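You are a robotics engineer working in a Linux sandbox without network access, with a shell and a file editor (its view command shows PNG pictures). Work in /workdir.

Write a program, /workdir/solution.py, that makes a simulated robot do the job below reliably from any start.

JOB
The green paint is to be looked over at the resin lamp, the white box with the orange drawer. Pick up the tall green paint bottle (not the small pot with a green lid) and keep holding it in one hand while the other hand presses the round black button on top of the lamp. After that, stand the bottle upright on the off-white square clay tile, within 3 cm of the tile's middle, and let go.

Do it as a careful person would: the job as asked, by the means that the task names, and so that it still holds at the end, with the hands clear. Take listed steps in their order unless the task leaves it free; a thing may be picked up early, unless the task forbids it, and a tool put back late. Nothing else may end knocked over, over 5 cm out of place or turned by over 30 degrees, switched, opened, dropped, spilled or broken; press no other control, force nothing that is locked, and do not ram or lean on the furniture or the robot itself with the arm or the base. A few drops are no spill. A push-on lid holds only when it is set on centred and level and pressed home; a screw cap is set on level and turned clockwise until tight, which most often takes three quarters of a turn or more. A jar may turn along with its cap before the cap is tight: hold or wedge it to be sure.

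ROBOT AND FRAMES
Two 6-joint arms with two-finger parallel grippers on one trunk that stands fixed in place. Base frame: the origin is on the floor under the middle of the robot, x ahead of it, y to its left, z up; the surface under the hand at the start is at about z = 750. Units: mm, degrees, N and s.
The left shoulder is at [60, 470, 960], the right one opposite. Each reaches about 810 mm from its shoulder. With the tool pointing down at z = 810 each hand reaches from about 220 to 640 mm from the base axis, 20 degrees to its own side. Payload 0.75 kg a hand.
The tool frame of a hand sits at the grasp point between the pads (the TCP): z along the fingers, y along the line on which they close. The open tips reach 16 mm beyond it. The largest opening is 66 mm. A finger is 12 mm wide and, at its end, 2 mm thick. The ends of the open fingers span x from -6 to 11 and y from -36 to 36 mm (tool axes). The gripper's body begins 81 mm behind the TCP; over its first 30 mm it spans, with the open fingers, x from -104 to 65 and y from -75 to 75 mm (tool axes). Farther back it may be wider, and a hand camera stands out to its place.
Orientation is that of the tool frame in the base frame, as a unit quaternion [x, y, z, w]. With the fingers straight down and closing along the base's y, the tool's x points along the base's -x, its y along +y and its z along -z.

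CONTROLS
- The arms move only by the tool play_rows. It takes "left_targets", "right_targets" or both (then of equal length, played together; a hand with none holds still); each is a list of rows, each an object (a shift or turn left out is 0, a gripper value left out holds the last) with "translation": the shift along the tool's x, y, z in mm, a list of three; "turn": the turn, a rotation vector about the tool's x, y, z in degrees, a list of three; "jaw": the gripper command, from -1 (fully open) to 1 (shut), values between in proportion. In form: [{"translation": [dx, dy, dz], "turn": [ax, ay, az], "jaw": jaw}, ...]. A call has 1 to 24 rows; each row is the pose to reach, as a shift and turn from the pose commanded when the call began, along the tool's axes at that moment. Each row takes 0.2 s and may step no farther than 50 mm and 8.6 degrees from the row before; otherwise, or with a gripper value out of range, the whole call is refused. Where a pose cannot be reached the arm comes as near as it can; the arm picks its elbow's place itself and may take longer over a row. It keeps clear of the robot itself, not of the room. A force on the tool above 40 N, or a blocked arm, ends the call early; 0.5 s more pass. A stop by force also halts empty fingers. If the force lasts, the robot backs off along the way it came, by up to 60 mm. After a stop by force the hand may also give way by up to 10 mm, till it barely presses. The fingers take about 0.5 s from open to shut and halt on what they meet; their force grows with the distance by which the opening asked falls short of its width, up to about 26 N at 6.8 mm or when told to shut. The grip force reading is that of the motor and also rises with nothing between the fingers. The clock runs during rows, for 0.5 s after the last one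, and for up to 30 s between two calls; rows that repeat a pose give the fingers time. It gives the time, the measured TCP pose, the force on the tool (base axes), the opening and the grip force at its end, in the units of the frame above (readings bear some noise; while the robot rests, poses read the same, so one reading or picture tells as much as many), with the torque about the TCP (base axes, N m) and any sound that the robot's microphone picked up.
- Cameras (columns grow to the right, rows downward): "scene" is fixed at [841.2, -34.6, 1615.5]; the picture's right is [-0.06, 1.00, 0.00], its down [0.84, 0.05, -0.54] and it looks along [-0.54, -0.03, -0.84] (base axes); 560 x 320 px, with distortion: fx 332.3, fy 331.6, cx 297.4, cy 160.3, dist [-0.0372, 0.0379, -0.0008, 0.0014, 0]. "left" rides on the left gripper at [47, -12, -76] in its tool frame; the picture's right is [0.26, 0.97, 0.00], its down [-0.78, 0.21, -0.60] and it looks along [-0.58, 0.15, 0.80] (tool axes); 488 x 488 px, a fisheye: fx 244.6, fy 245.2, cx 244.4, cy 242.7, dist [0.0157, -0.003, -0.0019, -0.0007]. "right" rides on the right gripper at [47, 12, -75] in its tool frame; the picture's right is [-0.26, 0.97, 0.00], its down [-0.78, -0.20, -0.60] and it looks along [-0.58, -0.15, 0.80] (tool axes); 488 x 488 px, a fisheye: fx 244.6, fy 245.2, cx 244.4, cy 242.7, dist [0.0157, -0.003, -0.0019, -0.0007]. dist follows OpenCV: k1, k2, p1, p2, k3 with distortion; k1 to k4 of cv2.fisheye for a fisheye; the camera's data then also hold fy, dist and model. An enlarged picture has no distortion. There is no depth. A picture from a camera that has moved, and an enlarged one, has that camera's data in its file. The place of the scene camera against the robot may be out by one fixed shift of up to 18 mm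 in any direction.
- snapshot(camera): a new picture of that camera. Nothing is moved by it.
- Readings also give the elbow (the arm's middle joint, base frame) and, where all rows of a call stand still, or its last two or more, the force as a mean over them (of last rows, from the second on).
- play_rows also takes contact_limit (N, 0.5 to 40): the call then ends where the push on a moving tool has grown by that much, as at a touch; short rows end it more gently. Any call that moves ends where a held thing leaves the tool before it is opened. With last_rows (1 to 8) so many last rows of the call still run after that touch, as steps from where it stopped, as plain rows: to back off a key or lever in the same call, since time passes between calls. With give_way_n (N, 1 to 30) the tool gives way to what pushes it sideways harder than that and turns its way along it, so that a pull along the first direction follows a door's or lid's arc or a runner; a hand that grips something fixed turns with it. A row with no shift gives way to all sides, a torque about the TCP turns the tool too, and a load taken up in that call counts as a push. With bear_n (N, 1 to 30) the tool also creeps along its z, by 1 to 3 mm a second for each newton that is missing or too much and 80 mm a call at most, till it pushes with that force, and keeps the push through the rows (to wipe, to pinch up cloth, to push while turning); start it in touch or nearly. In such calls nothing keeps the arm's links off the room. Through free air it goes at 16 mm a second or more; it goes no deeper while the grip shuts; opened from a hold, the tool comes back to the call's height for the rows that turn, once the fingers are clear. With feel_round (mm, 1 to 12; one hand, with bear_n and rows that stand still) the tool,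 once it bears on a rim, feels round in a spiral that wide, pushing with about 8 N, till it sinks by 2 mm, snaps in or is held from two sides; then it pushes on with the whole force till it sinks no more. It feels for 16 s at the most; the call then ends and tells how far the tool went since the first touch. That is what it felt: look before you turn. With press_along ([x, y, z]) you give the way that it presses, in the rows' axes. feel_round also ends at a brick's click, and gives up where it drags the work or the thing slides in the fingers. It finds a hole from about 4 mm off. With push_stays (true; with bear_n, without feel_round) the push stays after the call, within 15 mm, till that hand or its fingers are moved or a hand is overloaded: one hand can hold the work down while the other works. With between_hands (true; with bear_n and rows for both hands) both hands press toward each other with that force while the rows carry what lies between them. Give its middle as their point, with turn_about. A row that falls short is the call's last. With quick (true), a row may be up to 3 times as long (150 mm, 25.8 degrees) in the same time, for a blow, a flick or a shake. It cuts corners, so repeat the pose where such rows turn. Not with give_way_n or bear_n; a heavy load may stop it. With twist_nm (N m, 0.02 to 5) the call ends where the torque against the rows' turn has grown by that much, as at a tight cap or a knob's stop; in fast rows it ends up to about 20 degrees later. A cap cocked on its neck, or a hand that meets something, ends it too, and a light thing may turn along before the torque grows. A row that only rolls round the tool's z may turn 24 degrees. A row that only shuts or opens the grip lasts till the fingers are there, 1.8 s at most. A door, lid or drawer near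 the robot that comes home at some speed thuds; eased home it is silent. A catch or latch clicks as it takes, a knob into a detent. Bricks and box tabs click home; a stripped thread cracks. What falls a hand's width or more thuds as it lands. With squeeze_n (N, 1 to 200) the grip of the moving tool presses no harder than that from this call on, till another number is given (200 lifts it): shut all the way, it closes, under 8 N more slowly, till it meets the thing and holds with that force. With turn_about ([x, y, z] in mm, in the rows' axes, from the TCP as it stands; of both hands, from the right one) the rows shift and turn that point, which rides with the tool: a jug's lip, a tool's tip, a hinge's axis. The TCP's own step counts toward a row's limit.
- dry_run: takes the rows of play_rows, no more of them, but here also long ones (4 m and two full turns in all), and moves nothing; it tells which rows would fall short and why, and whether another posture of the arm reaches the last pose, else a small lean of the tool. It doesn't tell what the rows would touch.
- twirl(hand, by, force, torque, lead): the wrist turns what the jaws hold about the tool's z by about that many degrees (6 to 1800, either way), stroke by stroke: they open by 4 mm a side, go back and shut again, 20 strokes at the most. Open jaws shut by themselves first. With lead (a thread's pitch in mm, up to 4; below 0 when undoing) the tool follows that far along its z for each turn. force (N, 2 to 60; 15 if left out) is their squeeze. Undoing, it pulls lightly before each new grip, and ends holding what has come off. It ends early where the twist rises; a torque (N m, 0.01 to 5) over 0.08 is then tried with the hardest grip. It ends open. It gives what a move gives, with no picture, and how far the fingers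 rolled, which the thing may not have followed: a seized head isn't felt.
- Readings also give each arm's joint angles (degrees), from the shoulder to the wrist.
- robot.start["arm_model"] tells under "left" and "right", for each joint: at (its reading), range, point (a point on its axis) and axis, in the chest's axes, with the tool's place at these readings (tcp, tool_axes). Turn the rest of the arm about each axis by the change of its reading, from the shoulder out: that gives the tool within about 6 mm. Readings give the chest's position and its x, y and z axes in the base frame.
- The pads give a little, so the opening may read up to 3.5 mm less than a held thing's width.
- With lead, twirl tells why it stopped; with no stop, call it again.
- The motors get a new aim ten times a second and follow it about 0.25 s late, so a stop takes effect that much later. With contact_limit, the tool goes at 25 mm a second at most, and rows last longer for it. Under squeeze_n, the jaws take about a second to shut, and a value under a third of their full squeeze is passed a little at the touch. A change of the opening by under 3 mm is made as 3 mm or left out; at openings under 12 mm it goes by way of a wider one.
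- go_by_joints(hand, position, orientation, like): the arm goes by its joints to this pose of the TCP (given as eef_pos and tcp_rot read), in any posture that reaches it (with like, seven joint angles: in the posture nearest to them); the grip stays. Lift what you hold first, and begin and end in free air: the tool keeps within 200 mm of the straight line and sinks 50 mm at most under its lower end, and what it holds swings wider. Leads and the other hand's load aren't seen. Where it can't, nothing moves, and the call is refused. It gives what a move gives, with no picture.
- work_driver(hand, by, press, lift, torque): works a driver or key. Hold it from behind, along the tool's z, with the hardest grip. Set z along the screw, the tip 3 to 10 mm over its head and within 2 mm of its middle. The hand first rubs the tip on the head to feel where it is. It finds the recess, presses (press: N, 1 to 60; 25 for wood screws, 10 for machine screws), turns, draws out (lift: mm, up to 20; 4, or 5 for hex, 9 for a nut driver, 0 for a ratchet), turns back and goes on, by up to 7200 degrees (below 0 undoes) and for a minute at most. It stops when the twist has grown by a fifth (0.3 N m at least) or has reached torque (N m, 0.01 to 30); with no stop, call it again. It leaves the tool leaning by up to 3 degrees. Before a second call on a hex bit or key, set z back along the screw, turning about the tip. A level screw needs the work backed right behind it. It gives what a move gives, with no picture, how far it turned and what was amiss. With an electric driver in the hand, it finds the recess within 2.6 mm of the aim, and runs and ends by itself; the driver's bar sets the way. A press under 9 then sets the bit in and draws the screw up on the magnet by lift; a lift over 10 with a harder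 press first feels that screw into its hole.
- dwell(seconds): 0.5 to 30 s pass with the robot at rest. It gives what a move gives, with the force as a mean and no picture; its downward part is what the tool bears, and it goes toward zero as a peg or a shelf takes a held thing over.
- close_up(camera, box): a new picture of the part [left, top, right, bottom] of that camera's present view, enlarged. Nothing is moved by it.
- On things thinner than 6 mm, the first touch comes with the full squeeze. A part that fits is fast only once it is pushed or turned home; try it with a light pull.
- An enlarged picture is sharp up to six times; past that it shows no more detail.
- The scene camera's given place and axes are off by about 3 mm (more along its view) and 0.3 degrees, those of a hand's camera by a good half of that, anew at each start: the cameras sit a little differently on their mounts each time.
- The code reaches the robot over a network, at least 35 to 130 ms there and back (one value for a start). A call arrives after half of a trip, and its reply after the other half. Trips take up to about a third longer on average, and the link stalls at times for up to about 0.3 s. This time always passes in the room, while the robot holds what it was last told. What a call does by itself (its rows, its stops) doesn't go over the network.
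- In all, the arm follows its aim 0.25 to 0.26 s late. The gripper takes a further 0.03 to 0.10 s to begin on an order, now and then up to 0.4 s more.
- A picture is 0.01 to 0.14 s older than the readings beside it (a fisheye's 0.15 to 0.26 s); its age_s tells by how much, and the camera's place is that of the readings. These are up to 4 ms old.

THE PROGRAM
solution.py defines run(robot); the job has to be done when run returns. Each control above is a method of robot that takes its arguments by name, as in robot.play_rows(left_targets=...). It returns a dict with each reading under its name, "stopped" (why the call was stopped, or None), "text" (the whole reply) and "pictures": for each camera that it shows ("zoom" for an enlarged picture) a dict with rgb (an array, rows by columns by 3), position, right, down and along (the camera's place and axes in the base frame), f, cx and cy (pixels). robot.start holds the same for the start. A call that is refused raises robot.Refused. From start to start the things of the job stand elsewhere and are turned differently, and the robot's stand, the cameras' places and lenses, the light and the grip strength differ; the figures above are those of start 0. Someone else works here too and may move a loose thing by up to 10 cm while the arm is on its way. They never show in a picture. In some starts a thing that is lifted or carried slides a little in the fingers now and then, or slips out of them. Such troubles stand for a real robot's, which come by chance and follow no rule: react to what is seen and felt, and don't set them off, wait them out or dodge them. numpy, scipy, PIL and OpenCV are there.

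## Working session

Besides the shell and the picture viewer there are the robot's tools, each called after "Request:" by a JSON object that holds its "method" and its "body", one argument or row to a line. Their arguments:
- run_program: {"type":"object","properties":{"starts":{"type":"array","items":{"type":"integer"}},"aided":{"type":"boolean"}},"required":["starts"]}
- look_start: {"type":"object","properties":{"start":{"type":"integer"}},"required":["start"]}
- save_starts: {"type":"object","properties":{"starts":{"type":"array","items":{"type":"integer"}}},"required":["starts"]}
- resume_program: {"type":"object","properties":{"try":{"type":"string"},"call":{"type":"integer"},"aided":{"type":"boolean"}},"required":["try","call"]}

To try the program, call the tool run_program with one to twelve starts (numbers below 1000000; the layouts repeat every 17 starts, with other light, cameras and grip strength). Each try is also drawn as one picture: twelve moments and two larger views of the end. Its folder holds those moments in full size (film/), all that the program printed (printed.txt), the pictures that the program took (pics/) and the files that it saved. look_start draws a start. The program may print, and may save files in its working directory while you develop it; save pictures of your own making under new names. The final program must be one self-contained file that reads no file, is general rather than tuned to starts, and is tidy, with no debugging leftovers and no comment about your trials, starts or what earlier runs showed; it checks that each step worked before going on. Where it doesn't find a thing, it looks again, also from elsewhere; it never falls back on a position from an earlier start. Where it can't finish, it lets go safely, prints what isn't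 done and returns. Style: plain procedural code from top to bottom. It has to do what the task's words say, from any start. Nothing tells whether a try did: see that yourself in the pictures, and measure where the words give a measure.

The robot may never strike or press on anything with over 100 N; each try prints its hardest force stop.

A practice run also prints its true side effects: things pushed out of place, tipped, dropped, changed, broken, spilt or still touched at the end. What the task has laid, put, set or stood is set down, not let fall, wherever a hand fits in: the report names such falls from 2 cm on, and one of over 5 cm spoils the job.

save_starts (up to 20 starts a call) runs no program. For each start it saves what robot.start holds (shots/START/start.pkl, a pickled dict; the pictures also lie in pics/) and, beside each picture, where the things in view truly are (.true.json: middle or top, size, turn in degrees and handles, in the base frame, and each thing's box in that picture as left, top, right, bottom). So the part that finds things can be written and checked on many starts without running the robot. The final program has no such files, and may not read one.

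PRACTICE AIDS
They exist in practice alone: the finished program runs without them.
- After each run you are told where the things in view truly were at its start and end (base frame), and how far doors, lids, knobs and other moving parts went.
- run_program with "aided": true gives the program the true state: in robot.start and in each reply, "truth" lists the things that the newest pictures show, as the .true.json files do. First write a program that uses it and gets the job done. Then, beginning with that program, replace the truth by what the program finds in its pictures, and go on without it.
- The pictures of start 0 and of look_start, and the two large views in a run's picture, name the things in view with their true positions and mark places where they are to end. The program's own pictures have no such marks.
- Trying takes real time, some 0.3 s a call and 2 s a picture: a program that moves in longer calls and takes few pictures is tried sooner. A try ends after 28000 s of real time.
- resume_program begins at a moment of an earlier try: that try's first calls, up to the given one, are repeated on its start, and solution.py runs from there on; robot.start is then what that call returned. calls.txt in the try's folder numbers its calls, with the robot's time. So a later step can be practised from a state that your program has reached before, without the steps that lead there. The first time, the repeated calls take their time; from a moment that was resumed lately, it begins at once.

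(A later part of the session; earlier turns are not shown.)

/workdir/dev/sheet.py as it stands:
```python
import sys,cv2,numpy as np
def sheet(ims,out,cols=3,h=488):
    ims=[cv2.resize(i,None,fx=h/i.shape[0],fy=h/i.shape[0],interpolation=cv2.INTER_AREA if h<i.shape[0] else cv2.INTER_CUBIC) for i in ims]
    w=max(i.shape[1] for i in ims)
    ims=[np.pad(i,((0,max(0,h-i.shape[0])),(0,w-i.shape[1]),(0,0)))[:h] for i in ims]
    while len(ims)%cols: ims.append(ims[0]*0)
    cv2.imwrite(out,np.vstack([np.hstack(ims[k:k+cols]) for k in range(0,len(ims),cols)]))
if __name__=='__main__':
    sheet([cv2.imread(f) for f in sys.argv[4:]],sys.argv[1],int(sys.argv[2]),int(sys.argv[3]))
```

```bash
cd /workdir && grep -v "^    guess\|close-up\|>lower\|park" runs/010_start15/log.txt | sed 's/take_bottle>//; s/pick_up>//; s/np.float64//g' | cut -c1-150 | head -130
```

```text
take left {'left': (21.65442689484472), 'right': (1.0)}
set_jaw l 5.3 [ 289.5   21.8 1067.1] lag [-0.2  0.   0.5] F [ 3 -7  3] w 66.1 J [ 62  35  35   0 109  62] 
travel>move l 10.5 [298.4 -83.3 893.5] lag [-0.1  0.9 -8.5] F [-3  2  4] w 66.1 J [  62   30   99  125   17 -134] 
close_in>nudge l 13.6 [ 343.7 -121.6  843.5] lag [ 0.6 -0.6 -5.4] F [-7 12  6] w 66.1 J [  59   45   82  108   18 -117] 
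    bottle [ 353.9 -184.7  755.9] axis [ 1.5 -1.5] 0.91 1.0 tool [43.3 -0.5 99.5]
close_in>nudge l 15.4 [ 350.9 -155.9  828.1] lag [-0.9 -1.2 -5.2] F [-5 14  6] w 66.1 J [  60   52   71   98   16 -107] 
    bottle [ 353.1 -184.9  754.8] axis [ 2.  -1.9] 0.92 1.0 tool [49.1 -2.2 61.7]
close_in>nudge l 17.1 [ 355.8 -188.6  807.7] lag [-1.4 -1.  -4.2] F [-6 13  9] w 66.1 J [ 61  61  57  79  14 -86] 
    bottle [ 351.9 -183.8  753.4] axis [ 4.2 -4.8] 0.85 0.99 tool [49.8 -1.3 22.5]
set_jaw l 18.5 [ 356.2 -189.7  808.6] lag [-1.8  0.1 -5.1] F [-6  9  8] w 30.7 J [ 61  61  57  79  14 -86] 
move l 20.7 [ 355.2 -187.2  853. ] lag [ 1.  -2.5 25.6] F [ 10 -16 -13] w 21.2 J [ 61  55  57  57  16 -62] 
move>nudge l 22.1 [ 356.9 -188.6  873.6] lag [ 0.3 -3.6 30.6] F [  2  -5 -10] w 21.2 J [ 61  54  57  54  17 -60] 
    held [ 356.1 -189.   779.4] axis [2.  0.5] 0.89 1.0 tool [80.8  1.5 48.4]
    held [ 356.1 -189.2  779.5] axis [2.1 0.4] 0.89 1.0 tool [80.6  1.5 48.5]
stand_on_table>let_go l 37.8 [ 356.8 -193.9  848.4] lag [ 0.6  3.6 -7.2] F [ 1 -4  0] w 21.2 J [ 62  57  58  78  14 -84] 
stand_on_table>let_go>set_jaw l 39.2 [ 356.7 -194.6  849.9] lag [ 0.7  4.3 -8.7] F [ 1 -2  0] w 65.8 J [ 62  57  58  79  14 -85] 
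let_go>withdraw>move l 41.8 [334.2 -91.  904.9] lag [ 0.4  0.8 15. ] F [  6 -15  -7] w 65.8 J [  58   33   92  108   18 -117] 
take left {'left': (33.974952600849406), 'right': (1.0)}
set_jaw l 43.6 [334.1 -90.7 905.1] lag [ 0.5  0.5 14.8] F [  7 -13  -7] w 65.8 J [  58   33   93  108   18 -117] 
travel>move l 45.0 [305.9 -95.6 892.8] lag [-1.9  1.8 -7.8] F [ 2 -2  2] w 65.8 J [  61   33   95  120   16 -130] 
close_in>nudge l 48.1 [ 346.8 -133.5  843.2] lag [ 1.   0.1 -5. ] F [-8 13  7] w 65.8 J [  59   47   78  103   16 -111] 
    bottle [ 358.9 -195.4  755.6] axis [ 1.9 -1.8] 0.91 1.0 tool [43.4  1.6 98.8]
close_in>nudge l 49.9 [ 357.1 -165.7  829.2] lag [-1.3 -1.7 -6.2] F [-5 14  7] w 65.8 J [ 60  54  66  89  15 -97] 
    bottle [ 358.2 -195.9  754.4] axis [ 2.2 -2. ] 0.93 1.0 tool [49.9 -3.2 63.3]
close_in>nudge l 51.6 [ 361.4 -200.6  807.4] lag [-2.1 -0.7 -5.2] F [-8 14 10] w 65.8 J [ 62  64  50  67  15 -73] 
    bottle [ 357.  -194.4  753.3] axis [ 4.4 -5.1] 0.85 1.0 tool [50.3 -1.5 21.2]
set_jaw l 53.3 [ 360.8 -201.5  807.5] lag [-1.5  0.2 -5.3] F [-4  7  8] w 30.7 J [ 62  64  50  67  15 -73] 
move l 56.0 [ 358.4 -198.8  848.4] lag [ 2.4 -2.7 29.1] F [ 0  0 -7] w 20.3 J [ 62  59  51  48  18 -53] 
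move>nudge l 57.4 [ 360.7 -201.4  873.1] lag [ 2.5 -2.8 33.5] F [ 0 -2 -8] w 20.3 J [ 62  57  51  48  18 -53] 
    held [ 360.4 -199.5  779.2] axis [1.3 0.3] 0.89 0.99 tool [81.8  2.6 46.1]
    held [ 360.6 -199.6  779.6] axis [1.2 0.4] 0.89 0.99 tool [81.4  2.7 46. ]
stand_on_table>let_go l 73.1 [ 363.9 -206.4  847.9] lag [-3.1  0.7 -4.3] F [-2  4  3] w 20.0 J [ 62  61  51  67  15 -73] 
stand_on_table>let_go>set_jaw l 75.2 [ 363.4 -207.7  849.9] lag [-2.6  2.  -6.3] F [ 1 -2  0] w 65.8 J [ 62  61  51  69  15 -75] 
let_go>withdraw>move l 77.8 [ 340.1 -103.8  903.2] lag [ 0.8  1.1 15.4] F [  8 -14  -7] w 65.8 J [  58   35   89  107   17 -116] 
take right {'left': (48.29019872620522), 'right': (1.0)}
set_jaw r 87.1 [ 349.8 -420.2 1088.5] lag [0.2 0.2 1.5] F [3 1 0] w 65.8 J [  9 -18 104   0  84   0] 
travel>move r 91.4 [ 331.2 -332.4  908.3] lag [-1.  -0.4 -3.3] F [-3  2  5] w 65.8 J [  -3    0  138   61   60 -131] 
close_in>nudge r 94.6 [ 343.1 -268.3  838.6] lag [ 0.6  0.6 -3.1] F [-11  -3   5] w 65.8 J [  10   15  136   78   49 -142] 
    bottle [ 347.9 -217.4  743.2] axis [0.6 6.3] 0.87 1.0 tool [ 40.3  -3.  100.4]
close_in>nudge r 96.3 [ 346.4 -238.4  821.3] lag [ 1.  1. -4.] F [-9 -4  8] w 65.8 J [  15   20  134   86   46 -145] 
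    bottle [ 348.4 -218.7  744.9] axis [0.4 7.3] 0.87 1.0 tool [45.8 -1.5 64.2]
close_in>nudge r 98.1 [ 349.8 -209.6  797.4] lag [ 0.1  0.5 -3.2] F [-9 -5  7] w 65.8 J [  21   26  131   94   44 -150] 
    bottle [ 349.  -219.5  747.2] axis [0.5 6.2] 0.82 0.95 tool [44.9  0.3 24.7]
set_jaw r 99.2 [ 350.3 -209.2  797.2] lag [-0.4  0.1 -3. ] F [-7 -3  4] w 65.8 J [  21   26  131   94   43 -150] 
move r 101.7 [ 349.1 -209.9  855. ] lag [0. 0. 0.] F [0 0 0] w 65.8 J [  21   14  131   81   44 -132] STOP stopped in row 7 (right hand): the held thi
    held None
set_jaw r 103.3 [ 348.7 -209.7  855.1] lag [ 0.4 -0.2 -0.1] F [0 0 2] w 65.8 J [  21   14  131   81   44 -132] 
withdraw>move r 105.6 [ 343.5 -284.5  927.7] lag [ 1.3 -1.   7.5] F [ 4  3 -9] w 65.8 J [   6    0  132   61   58 -118] 
take right {'left': (420.6903470462786), 'right': (0.0)}
set_jaw r 113.5 [ 347.4 -421.  1090.3] lag [ 2.6  1.  -0.3] F [-8  0 -7] w 65.8 J [  9 -19 104   0  84   0] 
travel>move r 118.8 [ 333.2 -354.3  904.2] lag [-1.6 -1.  -5.8] F [1 0 7] w 65.8 J [  3  -5 133  38  53  71] 
close_in>nudge r 122.2 [ 343.8 -315.3  817.6] lag [ 0.7  0.2 -3.6] F [-8 -3  6] w 65.8 J [ 11  11 135  52  37  60] 
    bottle [ 350.2 -220.5  763. ] axis [ -3.  -57.2] 0.93 1.0 tool [54.8  0.9 94.9]
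close_in>nudge r 124.0 [ 344.6 -293.2  791. ] lag [ 2.3  0.5 -3.1] F [-10  -4   7] w 65.8 J [ 15  17 134  59  33  56] 
    bottle [ 350.7 -220.3  765.2] axis [ -3.  -57.2] 0.92 1.0 tool [50.7  2.3 58.6]
close_in>nudge r 125.5 [ 348.2 -278.2  769.7] lag [ 1.7 -0.  -3.1] F [-9 -5  8] w 65.8 J [ 18  22 132  65  30  51] 
    bottle [ 350.8 -220.8  766. ] axis [ -3.  -57.2] 0.92 1.0 tool [48.1 -0.4 31.7]
set_jaw r 127.2 [ 351.  -276.9  770.3] lag [-1.1 -1.3 -3.7] F [-4 -1  5] w 65.8 J [ 18  22 132  67  30  50] 
move r 129.6 [ 345.7 -278.2  830.6] lag [0. 0. 0.] F [ 2  0 -1] w 65.8 J [ 18  11 131  49  37  70] STOP stopped in row 8 (right hand): the held thing 
    held None
set_jaw r 131.2 [ 345.7 -278.1  830.7] lag [ 0.  -0.1 -0.1] F [0 0 1] w 65.8 J [ 18  11 131  49  37  71] 
withdraw>move r 133.6 [ 341.  -327.2  923.9] lag [ 3.4 -0.2  8.8] F [  0   1 -10] w 65.8 J [  9  -4 127  35  57  82] 
take right {'left': (133.30789958946173), 'right': (0.0)}
set_jaw r 142.4 [ 350.2 -419.8 1082.3] lag [-0.2 -0.2  7.7] F [ 2  0 -5] w 65.8 J [  9 -17 104   0  84   0] 
travel>move r 146.9 [ 338.8 -188.5  898.6] lag [-0.4  2.8 -0.5] F [-11 -15  -1] w 65.8 J [ 53  29  84 -17  91 -31] 
take right {'left': (421.8504104386586), 'right': (0.0)}
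set_jaw r 156.0 [ 351.7 -419.7 1085.7] lag [-1.7 -0.3  4.3] F [9 2 4] w 65.8 J [  9 -17 104   0  84   0] 
travel>move r 161.3 [ 332.  -355.5  903.1] lag [-1.6 -1.6 -4.7] F [2 0 6] w 65.8 J [  3  -5 134  38  53  71] 
close_in>nudge r 164.7 [ 342.5 -318.1  817.8] lag [ 1.1  0.7 -2.6] F [-9 -3  6] w 65.8 J [ 10  11 135  51  37  61] 
    bottle [ 349.7 -222.4  762.6] axis [ -3.3 -57.2] 0.93 1.0 tool [55.9  1.5 95.5]
close_in>nudge r 166.4 [ 345.2 -295.2  790.9] lag [ 1.3  1.1 -2.2] F [-9 -4  6] w 65.8 J [ 15  17 134  61  33  54] 
    bottle [ 350.3 -222.3  765.3] axis [ -3.4 -57.2] 0.91 1.0 tool [50.4  0.4 58.8]
close_in>nudge r 168.0 [ 347.  -280.5  771.1] lag [ 1.1  0.9 -3.4] F [-10  -5   7] w 65.8 J [ 17  22 133  67  30  50] 
    bottle [ 350.5 -222.1  765.8] axis [ -3.5 -57.2] 0.92 1.0 tool [48.  -0.2 33.9]
set_jaw r 169.6 [ 347.7 -280.2  770.5] lag [ 0.4  0.6 -2.8] F [-10  -5   6] w 65.8 J [ 17  22 132  66  30  51] 
move r 171.8 [ 341.9 -282.3  830.4] lag [ 5.8  2.1 10.1] F [ -2   0 -12] w 65.8 J [ 17  10 132  48  38  72] 
    held [ 345.4 -223.7  824.8] axis [ -3.8 -57.2] 0.91 0.99 tool [48.6  0.4 33.2]
    held [ 345.6 -223.7  825.2] axis [ -3.8 -57.2] 0.91 0.99 tool [48.9  0.6 33. ]
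stand_on_table>move r 173.7 [ 337.  -284.1  844.4] lag [4.9 1.8 9.2] F [ -2   0 -11] w 65.8 J [ 17   8 131  44  41  77] 
by joints: every row is in reach
travel>rise>move r 175.6 [ 333.6 -284.4  959.8] lag [ 3.4  0.3 10.2] F [  0   1 -11] w 65.8 J [ 18  -6 121  31  62  97] 
refused it found no way there; nothing moved
stand_on_table>let_go r 216.3 [360.7 -93.4 769.7] lag [-2.2 -1.6 -0.7] F [0 2 1] w 65.8 J [ 42  34 105  47  29  97] 
stand_on_table>let_go>set_jaw r 217.3 [360.4 -94.6 769. ] lag [-1.9 -0.4  0. ] F [2 2 0] w 65.8 J [ 42  34 105  46  29  97] 
let_go>withdraw>move r 219.9 [ 362.4 -150.2  878.8] lag [-0.4 -0.9 11. ] F [12 11 -6] w 65.8 J [ 36  16 109  33  43 107] 
take right {'left': (244.29948621155046), 'right': (0.0)}
set_jaw r 229.3 [ 352.3 -418.8 1086. ] lag [-2.3 -1.2  4. ] F [12  3  6] w 65.8 J [  9 -17 103   0  84   0] 
travel>move r 234.6 [ 345.1 -164.2  904.1] lag [-3.1  0.2 -5.8] F [2 0 7] w 65.8 J [ 36   7 117  36  39 105] 
close_in>nudge r 237.8 [ 356.9 -130.3  817. ] lag [-0.2  3.1 -1.6] F [-7 -7  6] w 65.8 J [ 39  23 113  46  29  95] 
    bottle [363.6 -34.7 763.2] axis [ -3.5 -57.2] 0.93 1.0 tool [56.7  0.1 94.1]
close_in>nudge r 239.5 [ 358.8 -107.5  791.8] lag [-0.1  3.6 -1.5] F [ -9 -10   6] w 65.8 J [ 42  29 110  49  27  93] 
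    bottle [363.6 -35.  764.9] axis [ -3.6 -57.2] 0.92 1.0 tool [49.8  0.1 59.3]
close_in>nudge r 241.1 [360.3 -93.6 769.1] lag [-0.6  3.8 -1. ] F [ -8 -10   7] w 65.8 J [ 43  33 108  54  24  89] 
    bottle [363.3 -34.7 765.1] axis [ -3.8 -57.2] 0.92 1.0 tool [49.  -0.8 33.1]
set_jaw r 242.4 [361.4 -92.9 769.2] lag [-1.7  3.1 -1.1] F [-3 -5  6] w 65.8 J [ 43  33 108  54  24  89] 
move r 244.4 [356.7 -99.3 819.6] lag [ 4.7  6.4 19.6] F [ -2   0 -11] w 65.8 J [ 43  26 107  39  31 105] 
move>nudge r 245.6 [362.7 -93.1 838.8] lag [ 3.4  6.6 20. ] F [ -2  -1 -10] w 65.8 J [ 43  24 107  39  31 105] 
    held [366.9 -34.1 835.2] axis [ -4.4 -57. ] 0.92 0.99 tool [49.3  0.1 32.8]
    held [367.1 -34.  835. ] axis [ -4.5 -57.1] 0.91 0.99 tool [49.3  0.3 33. ]
stand_on_table>move r 247.3 [358.9 -98.4 836.5] lag [ 3.8  5.3 17.5] F [ -2   0 -10] w 65.8 J [ 43  24 106  36  33 108] 
stand_on_table>move>nudge r 248.5 [362.6 -93.4 851.4] lag [ 3.9  5.6 20. ] F [ 0  0 -9] w 65.8 J [ 43  22 106  36  33 109] 
by joints: every row is in reach
travel>rise>move r 250.2 [361.6 -95.4 949.6] lag [ 1.   2.  20.4] F [ -1   0 -11] w 65.8 J [ 43  14  97  25  50 124] 
refused it found no way there; nothing moved
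stand_on_table>let_go r 291.7 [332.3  -3.6 768.8] lag [-7.  -1.8 -2.8] F [7 7 0] w 65.8 J [ 54  39  95  39  22 115] 
stand_on_table>let_go>set_jaw r 292.9 [329.3  -6.  766.4] lag [-4.   0.6 -0.4] F [4 5 2] w 65.8 J [ 54  39  95  38  23 115] 
let_go>withdraw>move r 295.5 [324.3 -65.7 872.1] lag [-1.   0.8 13.7] F [10 14 -6] w 65.8 J [ 50  19 105  28  34 123] 
take right {'left': (152.98699279523635), 'right': (0.0)}
set_jaw r 304.8 [ 352.8 -420.1 1085.6] lag [-2.8  0.1  4.4] F [11  3  6] w 65.8 J [  9 -17 104   0  84   0] 
travel>move r 310.1 [315.7 -77.3 898.4] lag [-0.6  4.3  0.1] F [ -7 -11   1] w 65.8 J [ 49  14 108  30  36 121] 
close_in>nudge r 313.1 [334.2 -36.1 821.5] lag [-1.   4.4 -0.3] F [-10 -11   4] w 65.8 J [ 51  30 100  37  29 116] 
    bottle [337.8  54.8 763.3] axis [ -5.2 -57. ] 0.92 1.0 tool [49.5 -2.4 95.9]
close_in>nudge r 314.8 [332.3 -18.6 790.5] lag [-1.3  5.6  0.5] F [ -9 -12   5] w 65.8 J [ 52  35  97  38  26 116] 
    bottle [337.1  55.  765.1] axis [ -5.1 -57. ] 0.92 1.0 tool [51.5 -1.2 58.7]
close_in>nudge r 316.4 [332.5  -3.2 769.2] lag [-1.8  5.6  0.4] F [ -9 -12   6] w 65.8 J [ 54  40  93  38  25 116] 
    bottle [336.9  55.1 765.6] axis [ -5.  -57.1] 0.92 1.0 tool [49.  -0.5 32. ]
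set_jaw r 318.0 [332.7  -1.8 770. ] lag [-2.   4.2 -0.4] F [-4 -5  5] w 65.8 J [ 54  40  93  39  25 116] 
move r 320.5 [330.7  -8.9 818.2] lag [0. 0. 0.] F [2 3 0] w 65.8 J [ 53  33  93  29  33 127] STOP stopped in row 7 (right hand): the held thing left t
    held None
set_jaw r 322.1 [330.6  -9.  818.1] lag [0.1 0.1 0.1] F [2 3 0] w 65.8 J [ 53  33  93  29  33 127] 
withdraw>move r 324.4 [329.  -54.3 911.7] lag [ 0.6 -1.4  9.8] F [ 9 13 -4] w 65.8 J [ 50  18  97  24  44 130] 
take right {'left': (163.06520504311874), 'right': (0.0)}
set_jaw r 333.6 [ 351.8 -419.9 1085.3] lag [-1.8 -0.1  4.7] F [9 3 3] w 65.8 J [  9 -17 104   1  84   0] 
travel>move r 338.9 [316.8 -85.8 902.1] lag [ 1.9  2.8 -3.7] F [ -8 -12   1] w 65.8 J [ 48  13 109  31  36 119] 
close_in>nudge r 342.1 [338.8 -45.7 822. ] lag [ 0.9  1.8 -4.5] F [ -8 -11   5] w 65.8 J [ 49  29 102  38  29 112] 
    bottle [340.6  44.6 763.3] axis [ -4.3 -57.1] 0.92 1.0 tool [48.3 -3.9 96.1]
close_in>nudge r 343.9 [335.7 -27.2 791.6] lag [ 0.6  1.3 -4.9] F [ -7 -12   6] w 65.8 J [ 51  34  98  39  26 113] 
    bottle [340.6  44.6 765.1] axis [ -4.4 -57.1] 0.92 1.0 tool [49.2 -0.1 58.8]
close_in>nudge r 345.4 [336.3 -13.8 769.6] lag [ 0.6  1.4 -5.3] F [ -9 -11   6] w 65.8 J [ 52  39  95  40  25 113] 
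    bottle [340.3  44.7 765.4] axis [ -4.3 -57.1] 0.92 1.0 tool [48.8 -0.5 32.8]
```

View /workdir/runs/010_start15/film.png

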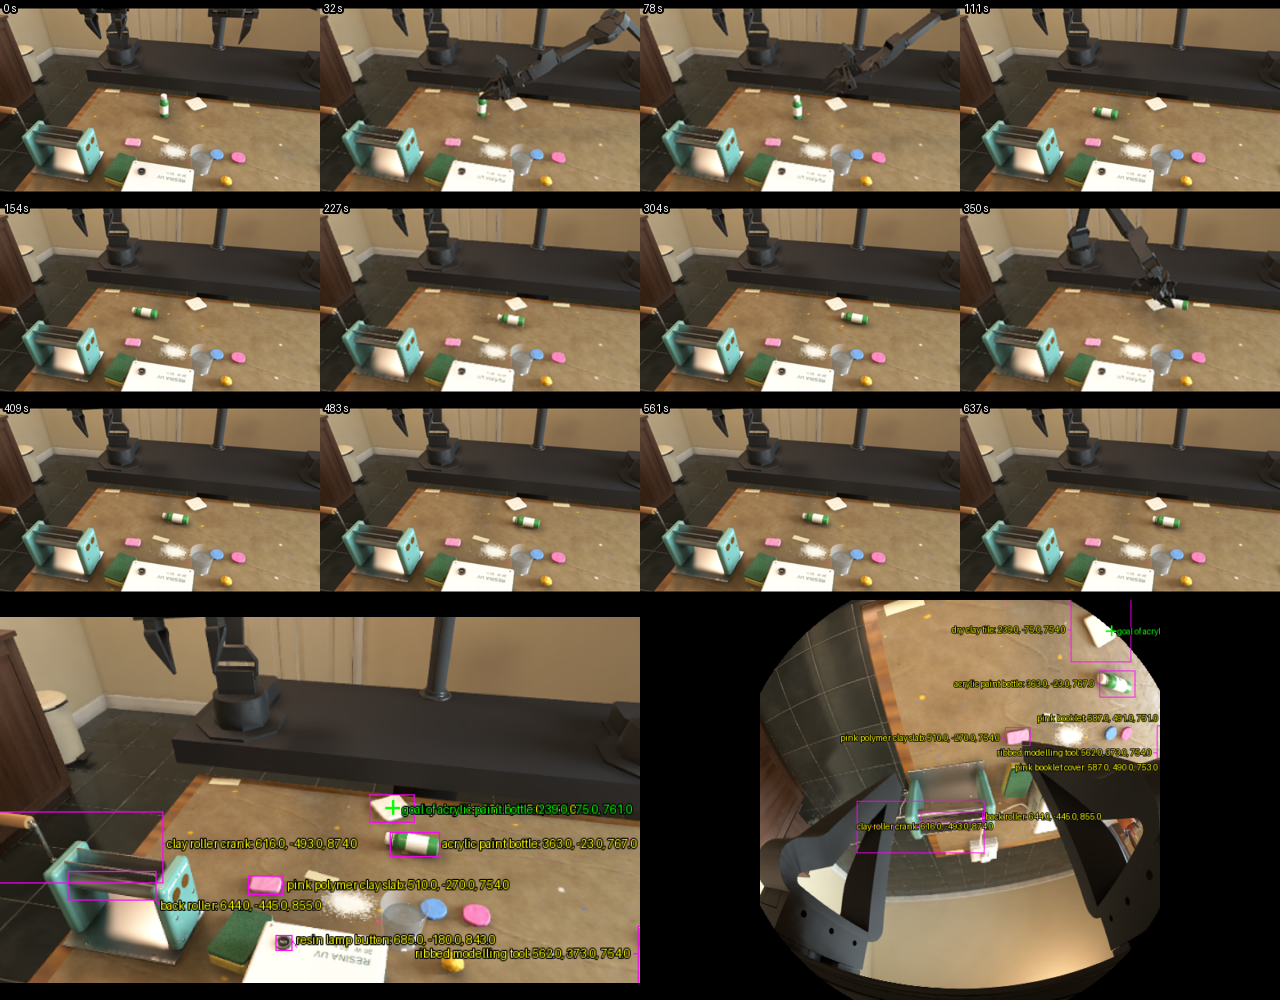

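```bash
cd /workdir && for s in 1 6; do echo == $s; grep -v "close-up\|>lower\|park\|push_down" runs/010_start$s/log.txt | sed 's/take_bottle>//; s/pick_up>//; s/np.float64//g' | cut -c1-135 ; done | grep -v "close_in\|^    bottle" | head -120; grep -n "set_jaw r\|STOP" runs/010_start15/log.txt | tail -30 | cut -c1-60 | tr '\n' ';' | cut -c1-10; grep "^[0-9]* 10[1-3]\." runs/010_start15/calls.txt; ls runs/010_start15/pics | grep right.png | head -8 | tr '\n' ' '
```

```text
== 1
    guess spot_button [ 680.9 -181.   840. ] axis [-0.2  0.1] 0.94 1.0 
    guess spot_tile [393.2  39.5 750. ] axis [-2.1  1.4] 0.97 1.0 
    guess spot_bottle [ 274.5 -177.5  750. ] axis [-0.8 -0.5] 0.81 1.0 
take left {'left': (1.3929793300327376), 'right': (1.0)}
set_jaw l 5.0 [349.6  53.1 998.6] lag [0.3 0.  0. ] F [0 0 0] w 66.0 J [55 32 54  0 94 55] 
travel>move l 10.1 [278.6 -64.6 902.7] lag [-0.3  0.7 -7.4] F [-2  1  3] w 66.0 J [  59   27   99   86   25 -106] 
    guess spot_bottle [ 283.3 -176.7  742.3] axis [-2.3 -3.1] 0.93 1.0 
set_jaw l 17.9 [ 282.4 -183.9  799.2] lag [-1.8  0.2 -5.3] F [-3  9  7] w 30.5 J [ 65  57  64  75  22 -92] 
move l 20.1 [ 282.9 -181.   844.8] lag [-0.5 -2.9 24.4] F [  8 -15 -11] w 30.5 J [ 65  51  64  58  24 -75] 
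move>nudge l 21.5 [ 280.7 -184.3  867.5] lag [ 1.2 -2.5 26.1] F [  6 -14  -9] w 30.5 J [ 65  49  64  59  25 -75] 
    held [ 281.8 -175.9  812.3] axis [-1.8 -7.9] 0.81 1.0 tool [50.1 -1.3 24.8]
press_button>move r 26.6 [ 647.5 -199.   959.9] lag [ 1.2  3.2 -0.3] F [-18  -8   0] w 30.5 J [24 33 71  0 29  0] 
    guess spot_button [ 695.5 -179.   830.2] axis [0.4 0.4] 0.91 1.0 
press_button>nudge r 30.0 [ 688.6 -178.   897.1] lag [ 1.5 -0.8 -0.5] F [-24  -9   1] w 30.5 J [24 47 58  1 27 -1] 
    button [ 682.9 -179.4  841. ] axis [1.5 0.3] 0.92 1.0 tool [44.3  1.2 34.8]
press_button>nudge r 31.3 [ 676.7 -185.2  866.3] lag [ 1.2  2.  26.1] F [26 11 -4] w 30.5 J [24 47 64  0 24  0] 
    button [ 687.6 -171.4  835.2] axis [1.6 1.1] 0.92 1.0 tool [10.3  7.9 33.3]
press_button r 42.7 [ 679.7 -173.6  905.3] lag [ 2.5  0.3 33.5] F [-1  0 -9] w 30.4 J [25 46 56 -1 33  1] 
rise>move>nudge r 45.2 [ 680.4 -173.5  970.9] lag [-1.   1.1 30.6] F [16  8 -2] w 30.4 J [25 44 48 -1 44  1] 
    guess spot_tile [393.5  39.7 750. ] axis [-2.1  1.6] 0.96 1.0 
    held [ 282.  -177.1  821.5] axis [-1.9 -7.1] 0.82 1.0 tool [49.6 -1.4 24.5]
view_tile>travel>move l 55.6 [324.1  77.4 854.9] lag [0.5 0.5 8.8] F [  8 -10  -9] w 30.4 J [  46   20  126  125   28 -151] 
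    held [324.5  86.5 800.3] axis [-1.8 -6.9] 0.83 1.0 tool [49.6 -1.4 24.6]
    tile None
    guess spot_tile [393.2  39.5 750. ] axis [-2.   1.3] 0.97 1.0 
    guess spot_tile [393.2  39.5 750. ] axis [-2.1  1.4] 0.97 1.0 
    held [324.   87.1 800.6] axis [-1.6 -7.1] 0.84 1.0 tool [49.7 -1.7 23.8]
view_tile>travel>move l 60.9 [323.3  76.6 853. ] lag [ 2.6 -4.3 10.1] F [-2  4 -8] w 30.4 J [  47   19  125  122   26 -148] 
    held [323.4  87.3 798.6] axis [-1.1 -8.9] 0.83 1.0 tool [49.6 -1.1 24.7]
    tile None
    guess spot_tile [393.2  39.5 750. ] axis [-2.   1.3] 0.97 1.0 
    guess spot_tile [393.2  39.5 750. ] axis [-2.   1.4] 0.97 1.0 
    held [323.7  86.  800.4] axis [-1.  -9.1] 0.83 1.0 tool [47.4 -0.9 24.7]
view_tile>travel>move l 67.2 [296.9 119.1 855.9] lag [0.1 1.1 4.9] F [  8 -10  -8] w 30.4 J [  45   13  136  127   30 -155] 
    held [297.2 129.5 801.5] axis [-1.6 -8.5] 0.83 0.99 tool [49.6 -1.2 24.7]
    tile None
    guess spot_tile [393.2  39.5 750. ] axis [-2.   1.3] 0.97 1.0 
    guess spot_tile [393.2  39.5 750. ] axis [-2.   1.3] 0.97 1.0 
    held [296.7 130.1 801.8] axis [-1.5 -8.7] 0.84 1.0 tool [49.7 -1.6 24. ]
view_tile>travel>move l 73.6 [329.4 158.4 857. ] lag [ 4.7 -1.9  8.5] F [ -3   1 -10] w 30.4 J [  34   13  136  112   34 -149] 
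    held [329.1 169.1 802.7] axis [-0.9 -8.5] 0.82 1.0 tool [49.6 -1.3 24.5]
    tile None
    guess spot_tile [393.3  39.5 750. ] axis [-2.1  1.2] 0.97 1.0 
    guess spot_tile [393.3  39.5 750. ] axis [-2.1  1.3] 0.97 1.0 
    held [330.4 167.9 804.2] axis [-1.1 -8.3] 0.83 0.99 tool [47.6 -0.1 24.7]
view_tile>travel>move l 79.6 [285.   86.1 863.4] lag [ 0.1 -1.6 -3.9] F [-5 10  3] w 30.4 J [  51   14  133  134   26 -157] 
    held [285.8  96.  808.7] axis [-1.8 -8. ] 0.83 0.99 tool [49.8 -1.2 24.8]
    tile [399.9  27.1 749.6] axis [-1.7 -3.9] 0.96 0.95 tool [ 48.7  90.9 137.8]
stand_on_tile>bring_down>move l 85.0 [395.9   9.4 863.4] lag [ 1.5 -0.1 -3.7] F [-11   9   3] w 30.4 J [  46   31  102   97   23 -122] 
    held [397.   19.  808.6] axis [-2.1 -8. ] 0.82 1.0 tool [49.7 -1.4 25.1]
    tile [406.7  29.1 743.5] axis [-1.6 -3.6] 0.97 0.41 tool [107.4   4.9  57.7]
stand_on_tile>bring_down>nudge l 87.3 [405.   15.4 823.7] lag [ 1.7  0.2 -3.4] F [-9  8  7] w 30.4 J [  44   36  101  107   24 -132] 
    held [405.4  25.5 769.1] axis [-1.3 -8. ] 0.84 1.0 tool [49.7 -1.2 24.6]
    tile [403.2  29.8 744.7] axis [-2.2 -3.5] 0.98 0.6 tool [72.  -4.1 35.3]
    held [404.9  26.  755. ] axis [-2.4 -6.3] 0.84 1.0 tool [49.7 -1.5 24.8]
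    tile [403.   29.  745.3] axis [-1.7 -3.5] 0.98 0.67 tool [59.5 -3.5 27.4]
stands_on [ 3.3 -0.4  9.8] 3.0
stand_on_tile>let_go l 96.1 [403.   17.5 809.7] lag [ -5.5   4.6 -10.4] F [ 4 -4  2] w 30.4 J [  44   38  103  116   27 -142] 
stand_on_tile>let_go>set_jaw l 97.1 [401.1  19.  806.3] lag [-3.6  3.1 -7. ] F [ 3 -2  0] w 66.0 J [  44   38  103  115   26 -141] 
let_go>withdraw>move l 99.6 [375.6 111.3 884.4] lag [-1.   1.5  6.9] F [10 -8 -8] w 66.0 J [  36   17  122  101   30 -132] 
    end bottle [402.   26.8 753.2] axis [-1.6 -3.5] 0.92 1.0 
    end tile [401.6  27.  741.1] axis [-1. -0.] 0.97 0.7 
stands_on [ 0.6  0.2 12.1] 3.5
rise>move l 101.9 [373.1 113.1 958.5] lag [ 2.5 -1.8 11.5] F [-1 -1 -9] w 66.0 J [  36    6  118   75   31 -103] 
Done.
== 6
    guess spot_button [ 634.7 -140.7  840. ] axis [ 0.  -0.2] 0.95 1.0 
    guess spot_tile [273.5 -77.1 750. ] axis [-0.5  0.2] 0.98 1.0 
    guess spot_bottle [ 356.3 -171.4  750. ] axis [-0.2 -0.9] 0.86 1.0 
take left {'left': (7.937101034401819), 'right': (0.5)}
set_jaw l 6.0 [349.2  59.9 998.6] lag [-0.1 -0.1  0.3] F [ 1 -2  2] w 66.0 J [54 30 57  0 93 54] 
travel>move l 11.1 [325.2 -55.8 892.3] lag [ 0.2  1.5 -7.3] F [-4  3  4] w 66.0 J [  58   29  103  127   18 -138] 
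    guess spot_bottle [ 363.4 -170.7  761.8] axis [4.4 0.3] 0.92 1.0 
set_jaw l 19.3 [ 366.9 -169.5  815.5] lag [-1.4  0.4 -6.7] F [-5 12  9] w 30.0 J [ 60  57  64  91  12 -92] 
move l 21.5 [ 365.9 -165.7  854.6] lag [ 1.  -3.8 30.9] F [ 0 -1 -8] w 18.7 J [ 60  52  64  59  14 -60] 
move>nudge l 22.9 [ 366.7 -171.   887. ] lag [ 1.2 -2.3 29.4] F [ 8 -9 -8] w 18.7 J [ 60  49  64  62  14 -63] 
    held [ 359.5 -179.4  790. ] axis [ 3.5 10.2] 0.84 1.0 tool [81.4 -0.5 53.8]
    held [ 359.4 -179.6  790.3] axis [ 3.5 10.2] 0.85 1.0 tool [81.1 -0.7 53.8]
stand_on_table>let_go l 40.2 [ 374.3 -178.9  856.9] lag [-3.9  1.3 -9.5] F [0 1 4] w 18.7 J [ 60  55  62  87  12 -89] 
stand_on_table>let_go>set_jaw l 41.5 [ 373.5 -178.9  855.8] lag [-3.1  1.3 -8.4] F [ 2 -1  2] w 65.8 J [ 60  55  62  88  12 -89] 
let_go>withdraw>move l 44.2 [345.5 -75.3 909.6] lag [ 0.3 -0.2 15.3] F [  6 -14  -9] w 65.8 J [  57   31   95  115   17 -120] 
    guess spot_bottle [ 367.4 -195.4  750. ] axis [-0.3 -0.9] 0.86 1.0 
take left {'left': (33.85500977891782), 'right': (0.75)}
set_jaw l 46.1 [345.5 -75.  910. ] lag [ 0.3 -0.5 14.9] F [  5 -12  -8] w 65.8 J [  57   31   96  115   17 -120] 
travel>move l 47.4 [339.  -78.5 894.8] lag [-2.7  0.  -9.8] F [1 1 4] w 65.8 J [  58   32   96  121   16 -130] 
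    guess spot_bottle [ 372.1 -193.7  762.3] axis [4.4 0.8] 0.92 1.0 
set_jaw l 55.3 [ 379.1 -191.6  810.2] lag [-3.5 -0.6 -4.9] F [-5  8  7] w 29.8 J [ 61  63  52  65  13 -66] 
move l 57.5 [ 378.6 -188.4  850.6] lag [ 0.5 -3.2 29.6] F [ 10 -15 -12] w 29.8 J [ 61  58  52  43  16 -43] 
move>nudge l 58.9 [ 379.8 -191.5  876.4] lag [-0.2 -3.3 33.4] F [ 0 -4 -7] w 29.8 J [ 61  56  52  43  17 -43] 
    held [ 373.4 -186.8  821.1] axis [ 7.6 -3.1] 0.84 0.99 tool [51.   0.2 22.9]
press_button>move r 64.2 [ 606.8 -157.9  963.8] lag [ 0.7  2.5 -0.9] F [-17 -10  -2] w 29.8 J [29 32 70  0 38  0] 
    guess spot_button [ 636.  -134.4  836.5] axis [ 0.3 -0. ] 0.96 1.0 
press_button>nudge r 67.3 [ 630.7 -137.5  903.8] lag [ 1.3  2.9 -1. ] F [-17 -11   1] w 29.8 J [30 42 64  0 33  0] 
    button [ 637.9 -135.9  837.2] axis [1.  0.1] 0.95 1.0 tool [37.3 -2.3 55.6]
press_button>nudge r 68.9 [ 635.3 -135.5  895.4] lag [-0.8 -0.2 -7. ] F [1 0 5] w 29.8 J [30 43 64  0 31  0] 
    button [ 636.5 -137.1  838.6] axis [1.8 0.1] 0.94 1.0 tool [37.1 -1.8 42.9]
press_button r 80.0 [ 630.7 -142.   910.7] lag [ 2.4  2.9 28.9] F [ 0  0 -9] w 29.8 J [30 42 62  0 38  0] 
rise>move>nudge r 82.4 [ 632.6 -140.9  970.7] lag [-0.6 -0.2 27.2] F [-1  0 -9] w 29.8 J [30 40 53  0 48  0] 
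    guess spot_tile [273.5 -76.8 750. ] axis [-0.5  0.1] 0.98 1.0 
    held [ 373.7 -189.4  833.8] axis [ 7.3 -2.4] 0.84 0.99 tool [50.9  0.4 22.8]
view_tile>travel>move l 92.4 [341.2 -10.1 847.9] lag [ 1.9  0.3 14.5] F [  8 -11 -10] w 29.8 J [  45   37  100   95   44 -121] 
    held [335.3  -0.7 792.5] axis [ 7.1 -8.2] 0.87 0.99 tool [53.3  0.3 18.9]
    tile [281.9 -73.9 765.3] axis [ 5. -1.] 0.97 0.77 tool [ 45.4 -43.9 102. ]
stand_on_tile>bring_down>move l 96.7 [295.7 -78.8 878.6] lag [-0.3 -2.4 -1.8] F [-5 10  3] w 29.8 J [  55   36   96  107   38 -123] 
    held [290.1 -74.5 822.2] axis [ 6.8 -3.4] 0.88 0.99 tool [53.5  0.7 19. ]
    tile [276.3 -80.1 757.6] axis [ 4.9 -0.5] 0.0 0.25 tool [111.3  -5.3  51. ]
stand_on_tile>bring_down>nudge l 98.9 [293.3 -80.5 850.1] lag [-2.1 -1.1 -4.5] F [-2  4  5] w 29.8 J [  55   40   96  113   39 -129] 
    held [287.4 -76.7 793.8] axis [ 6.8 -3. ] 0.88 0.99 tool [53.4  0.5 19.2]
    tile [279.4 -77.3 759.1] axis [ 5. -1.] 0.97 0.51 tool [85.5 -3.3 34.1]
    held [281.4 -79.  768.9] axis [ 6.7 -3.6] 0.89 0.98 tool [54.   0.7 17.5]
    tile [282.  -76.6 759.4] axis [ 4.9 -0.9] 0.98 0.62 tool [63.6  2.3 18.8]
stands_on [ 0.2 -2.7  9.5] 3.2
stand_on_tile>let_go l 110.2 [287.4 -83.5 825.2] lag [-2.   3.8 -9.6] F [-2  2  5] w 29.8 J [  56   44   96  118   41 -135] 
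stand_on_tile>let_go>set_jaw l 111.3 [286.5 -83.  824.1] lag [-1.1  3.3 -8.5] F [0 0 4] w 65.8 J [  56   44   96  117   41 -135] 
let_go>withdraw>move l 113.9 [297.3  26.6 875.8] lag [0.8 0.9 8.7] F [  7 -10 -10] w 65.8 J [  45   27  117  109   48 -135] 
    end bottle [266.2 -89.1 750. ] axis [-0.3 -0.9] 0.87 1.0 
    end tile [268.2 -82.7 742. ] axis [0.4 0.5] 0.96 0.69 
stands_on [-6.4 -2.3  7.9] 1.5
rise>move l 116.8 [295.3  27.5 958.1] lag [ 2.  -0.9 11.9] F [ 0  0 -8] w 65.8 J [  45   15  114   95   45 -114] 
88:take_bo
92 101.7 s play_rows
93 101.8 s snapshot
94 103.3 s play_rows
000_right.png 098_right.png 100_right.png 102_right.png 105_right.png 109_right.png 123_right.png 125_right.png 
```

```bash
cd /workdir && ls runs/010_start1/pics | grep left.png | tr '\n' ' '; L=($(ls runs/010_start1/pics/*_left.png)); python3 dev/sheet.py /tmp/s.png 4 400 ${L[7]} ${L[11]} ${L[13]} ${L[15]} runs/010_start15/pics/{105,109}_right.png runs/010_start1/pics/03[0-9]_right.png; grep -h "pick_up>set_jaw" runs/010_start{1,6,14,2,13}/log.txt | grep -v "w 6[56]" | cut -c20-170
```

```text
000_left.png 013_left.png 015_left.png 017_left.png 020_left.png 024_left.png 053_left.png 057_left.png 062_left.png 065_left.png 070_left.png 073_left.png 078_left.png 081_left.png 086_left.png 089_left.png 092_left.png 094_left.png 103_left.png 108_left.png >set_jaw l 17.9 [ 282.4 -183.9  799.2] lag [-1.8  0.2 -5.3] F [-3  9  7] w 30.5 J [ 65  57  64  75  22 -92] 
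>set_jaw l 19.3 [ 366.9 -169.5  815.5] lag [-1.4  0.4 -6.7] F [-5 12  9] w 30.0 J [ 60  57  64  91  12 -92] 
>set_jaw l 55.3 [ 379.1 -191.6  810.2] lag [-3.5 -0.6 -4.9] F [-5  8  7] w 29.8 J [ 61  63  52  65  13 -66] 
>set_jaw l 17.7 [ 352.3 -180.2  800.3] lag [-3.1 -0.1 -4.2] F [-4 10  9] w 30.7 J [  62   59   62   93   11 -104] 
>set_jaw l 19.7 [ 263.6 -156.5  804.1] lag [-2.6 -0.8 -5.2] F [-8 16  7] w 31.3 J [  61   56   68   83   39 -108] 
>set_jaw l 19.2 [ 353.1 -144.5  806.3] lag [ 0.2 -0.4 -2.4] F [-12  19   6] w 30.2 J [ 57  56  61  57  29 -73] 
```

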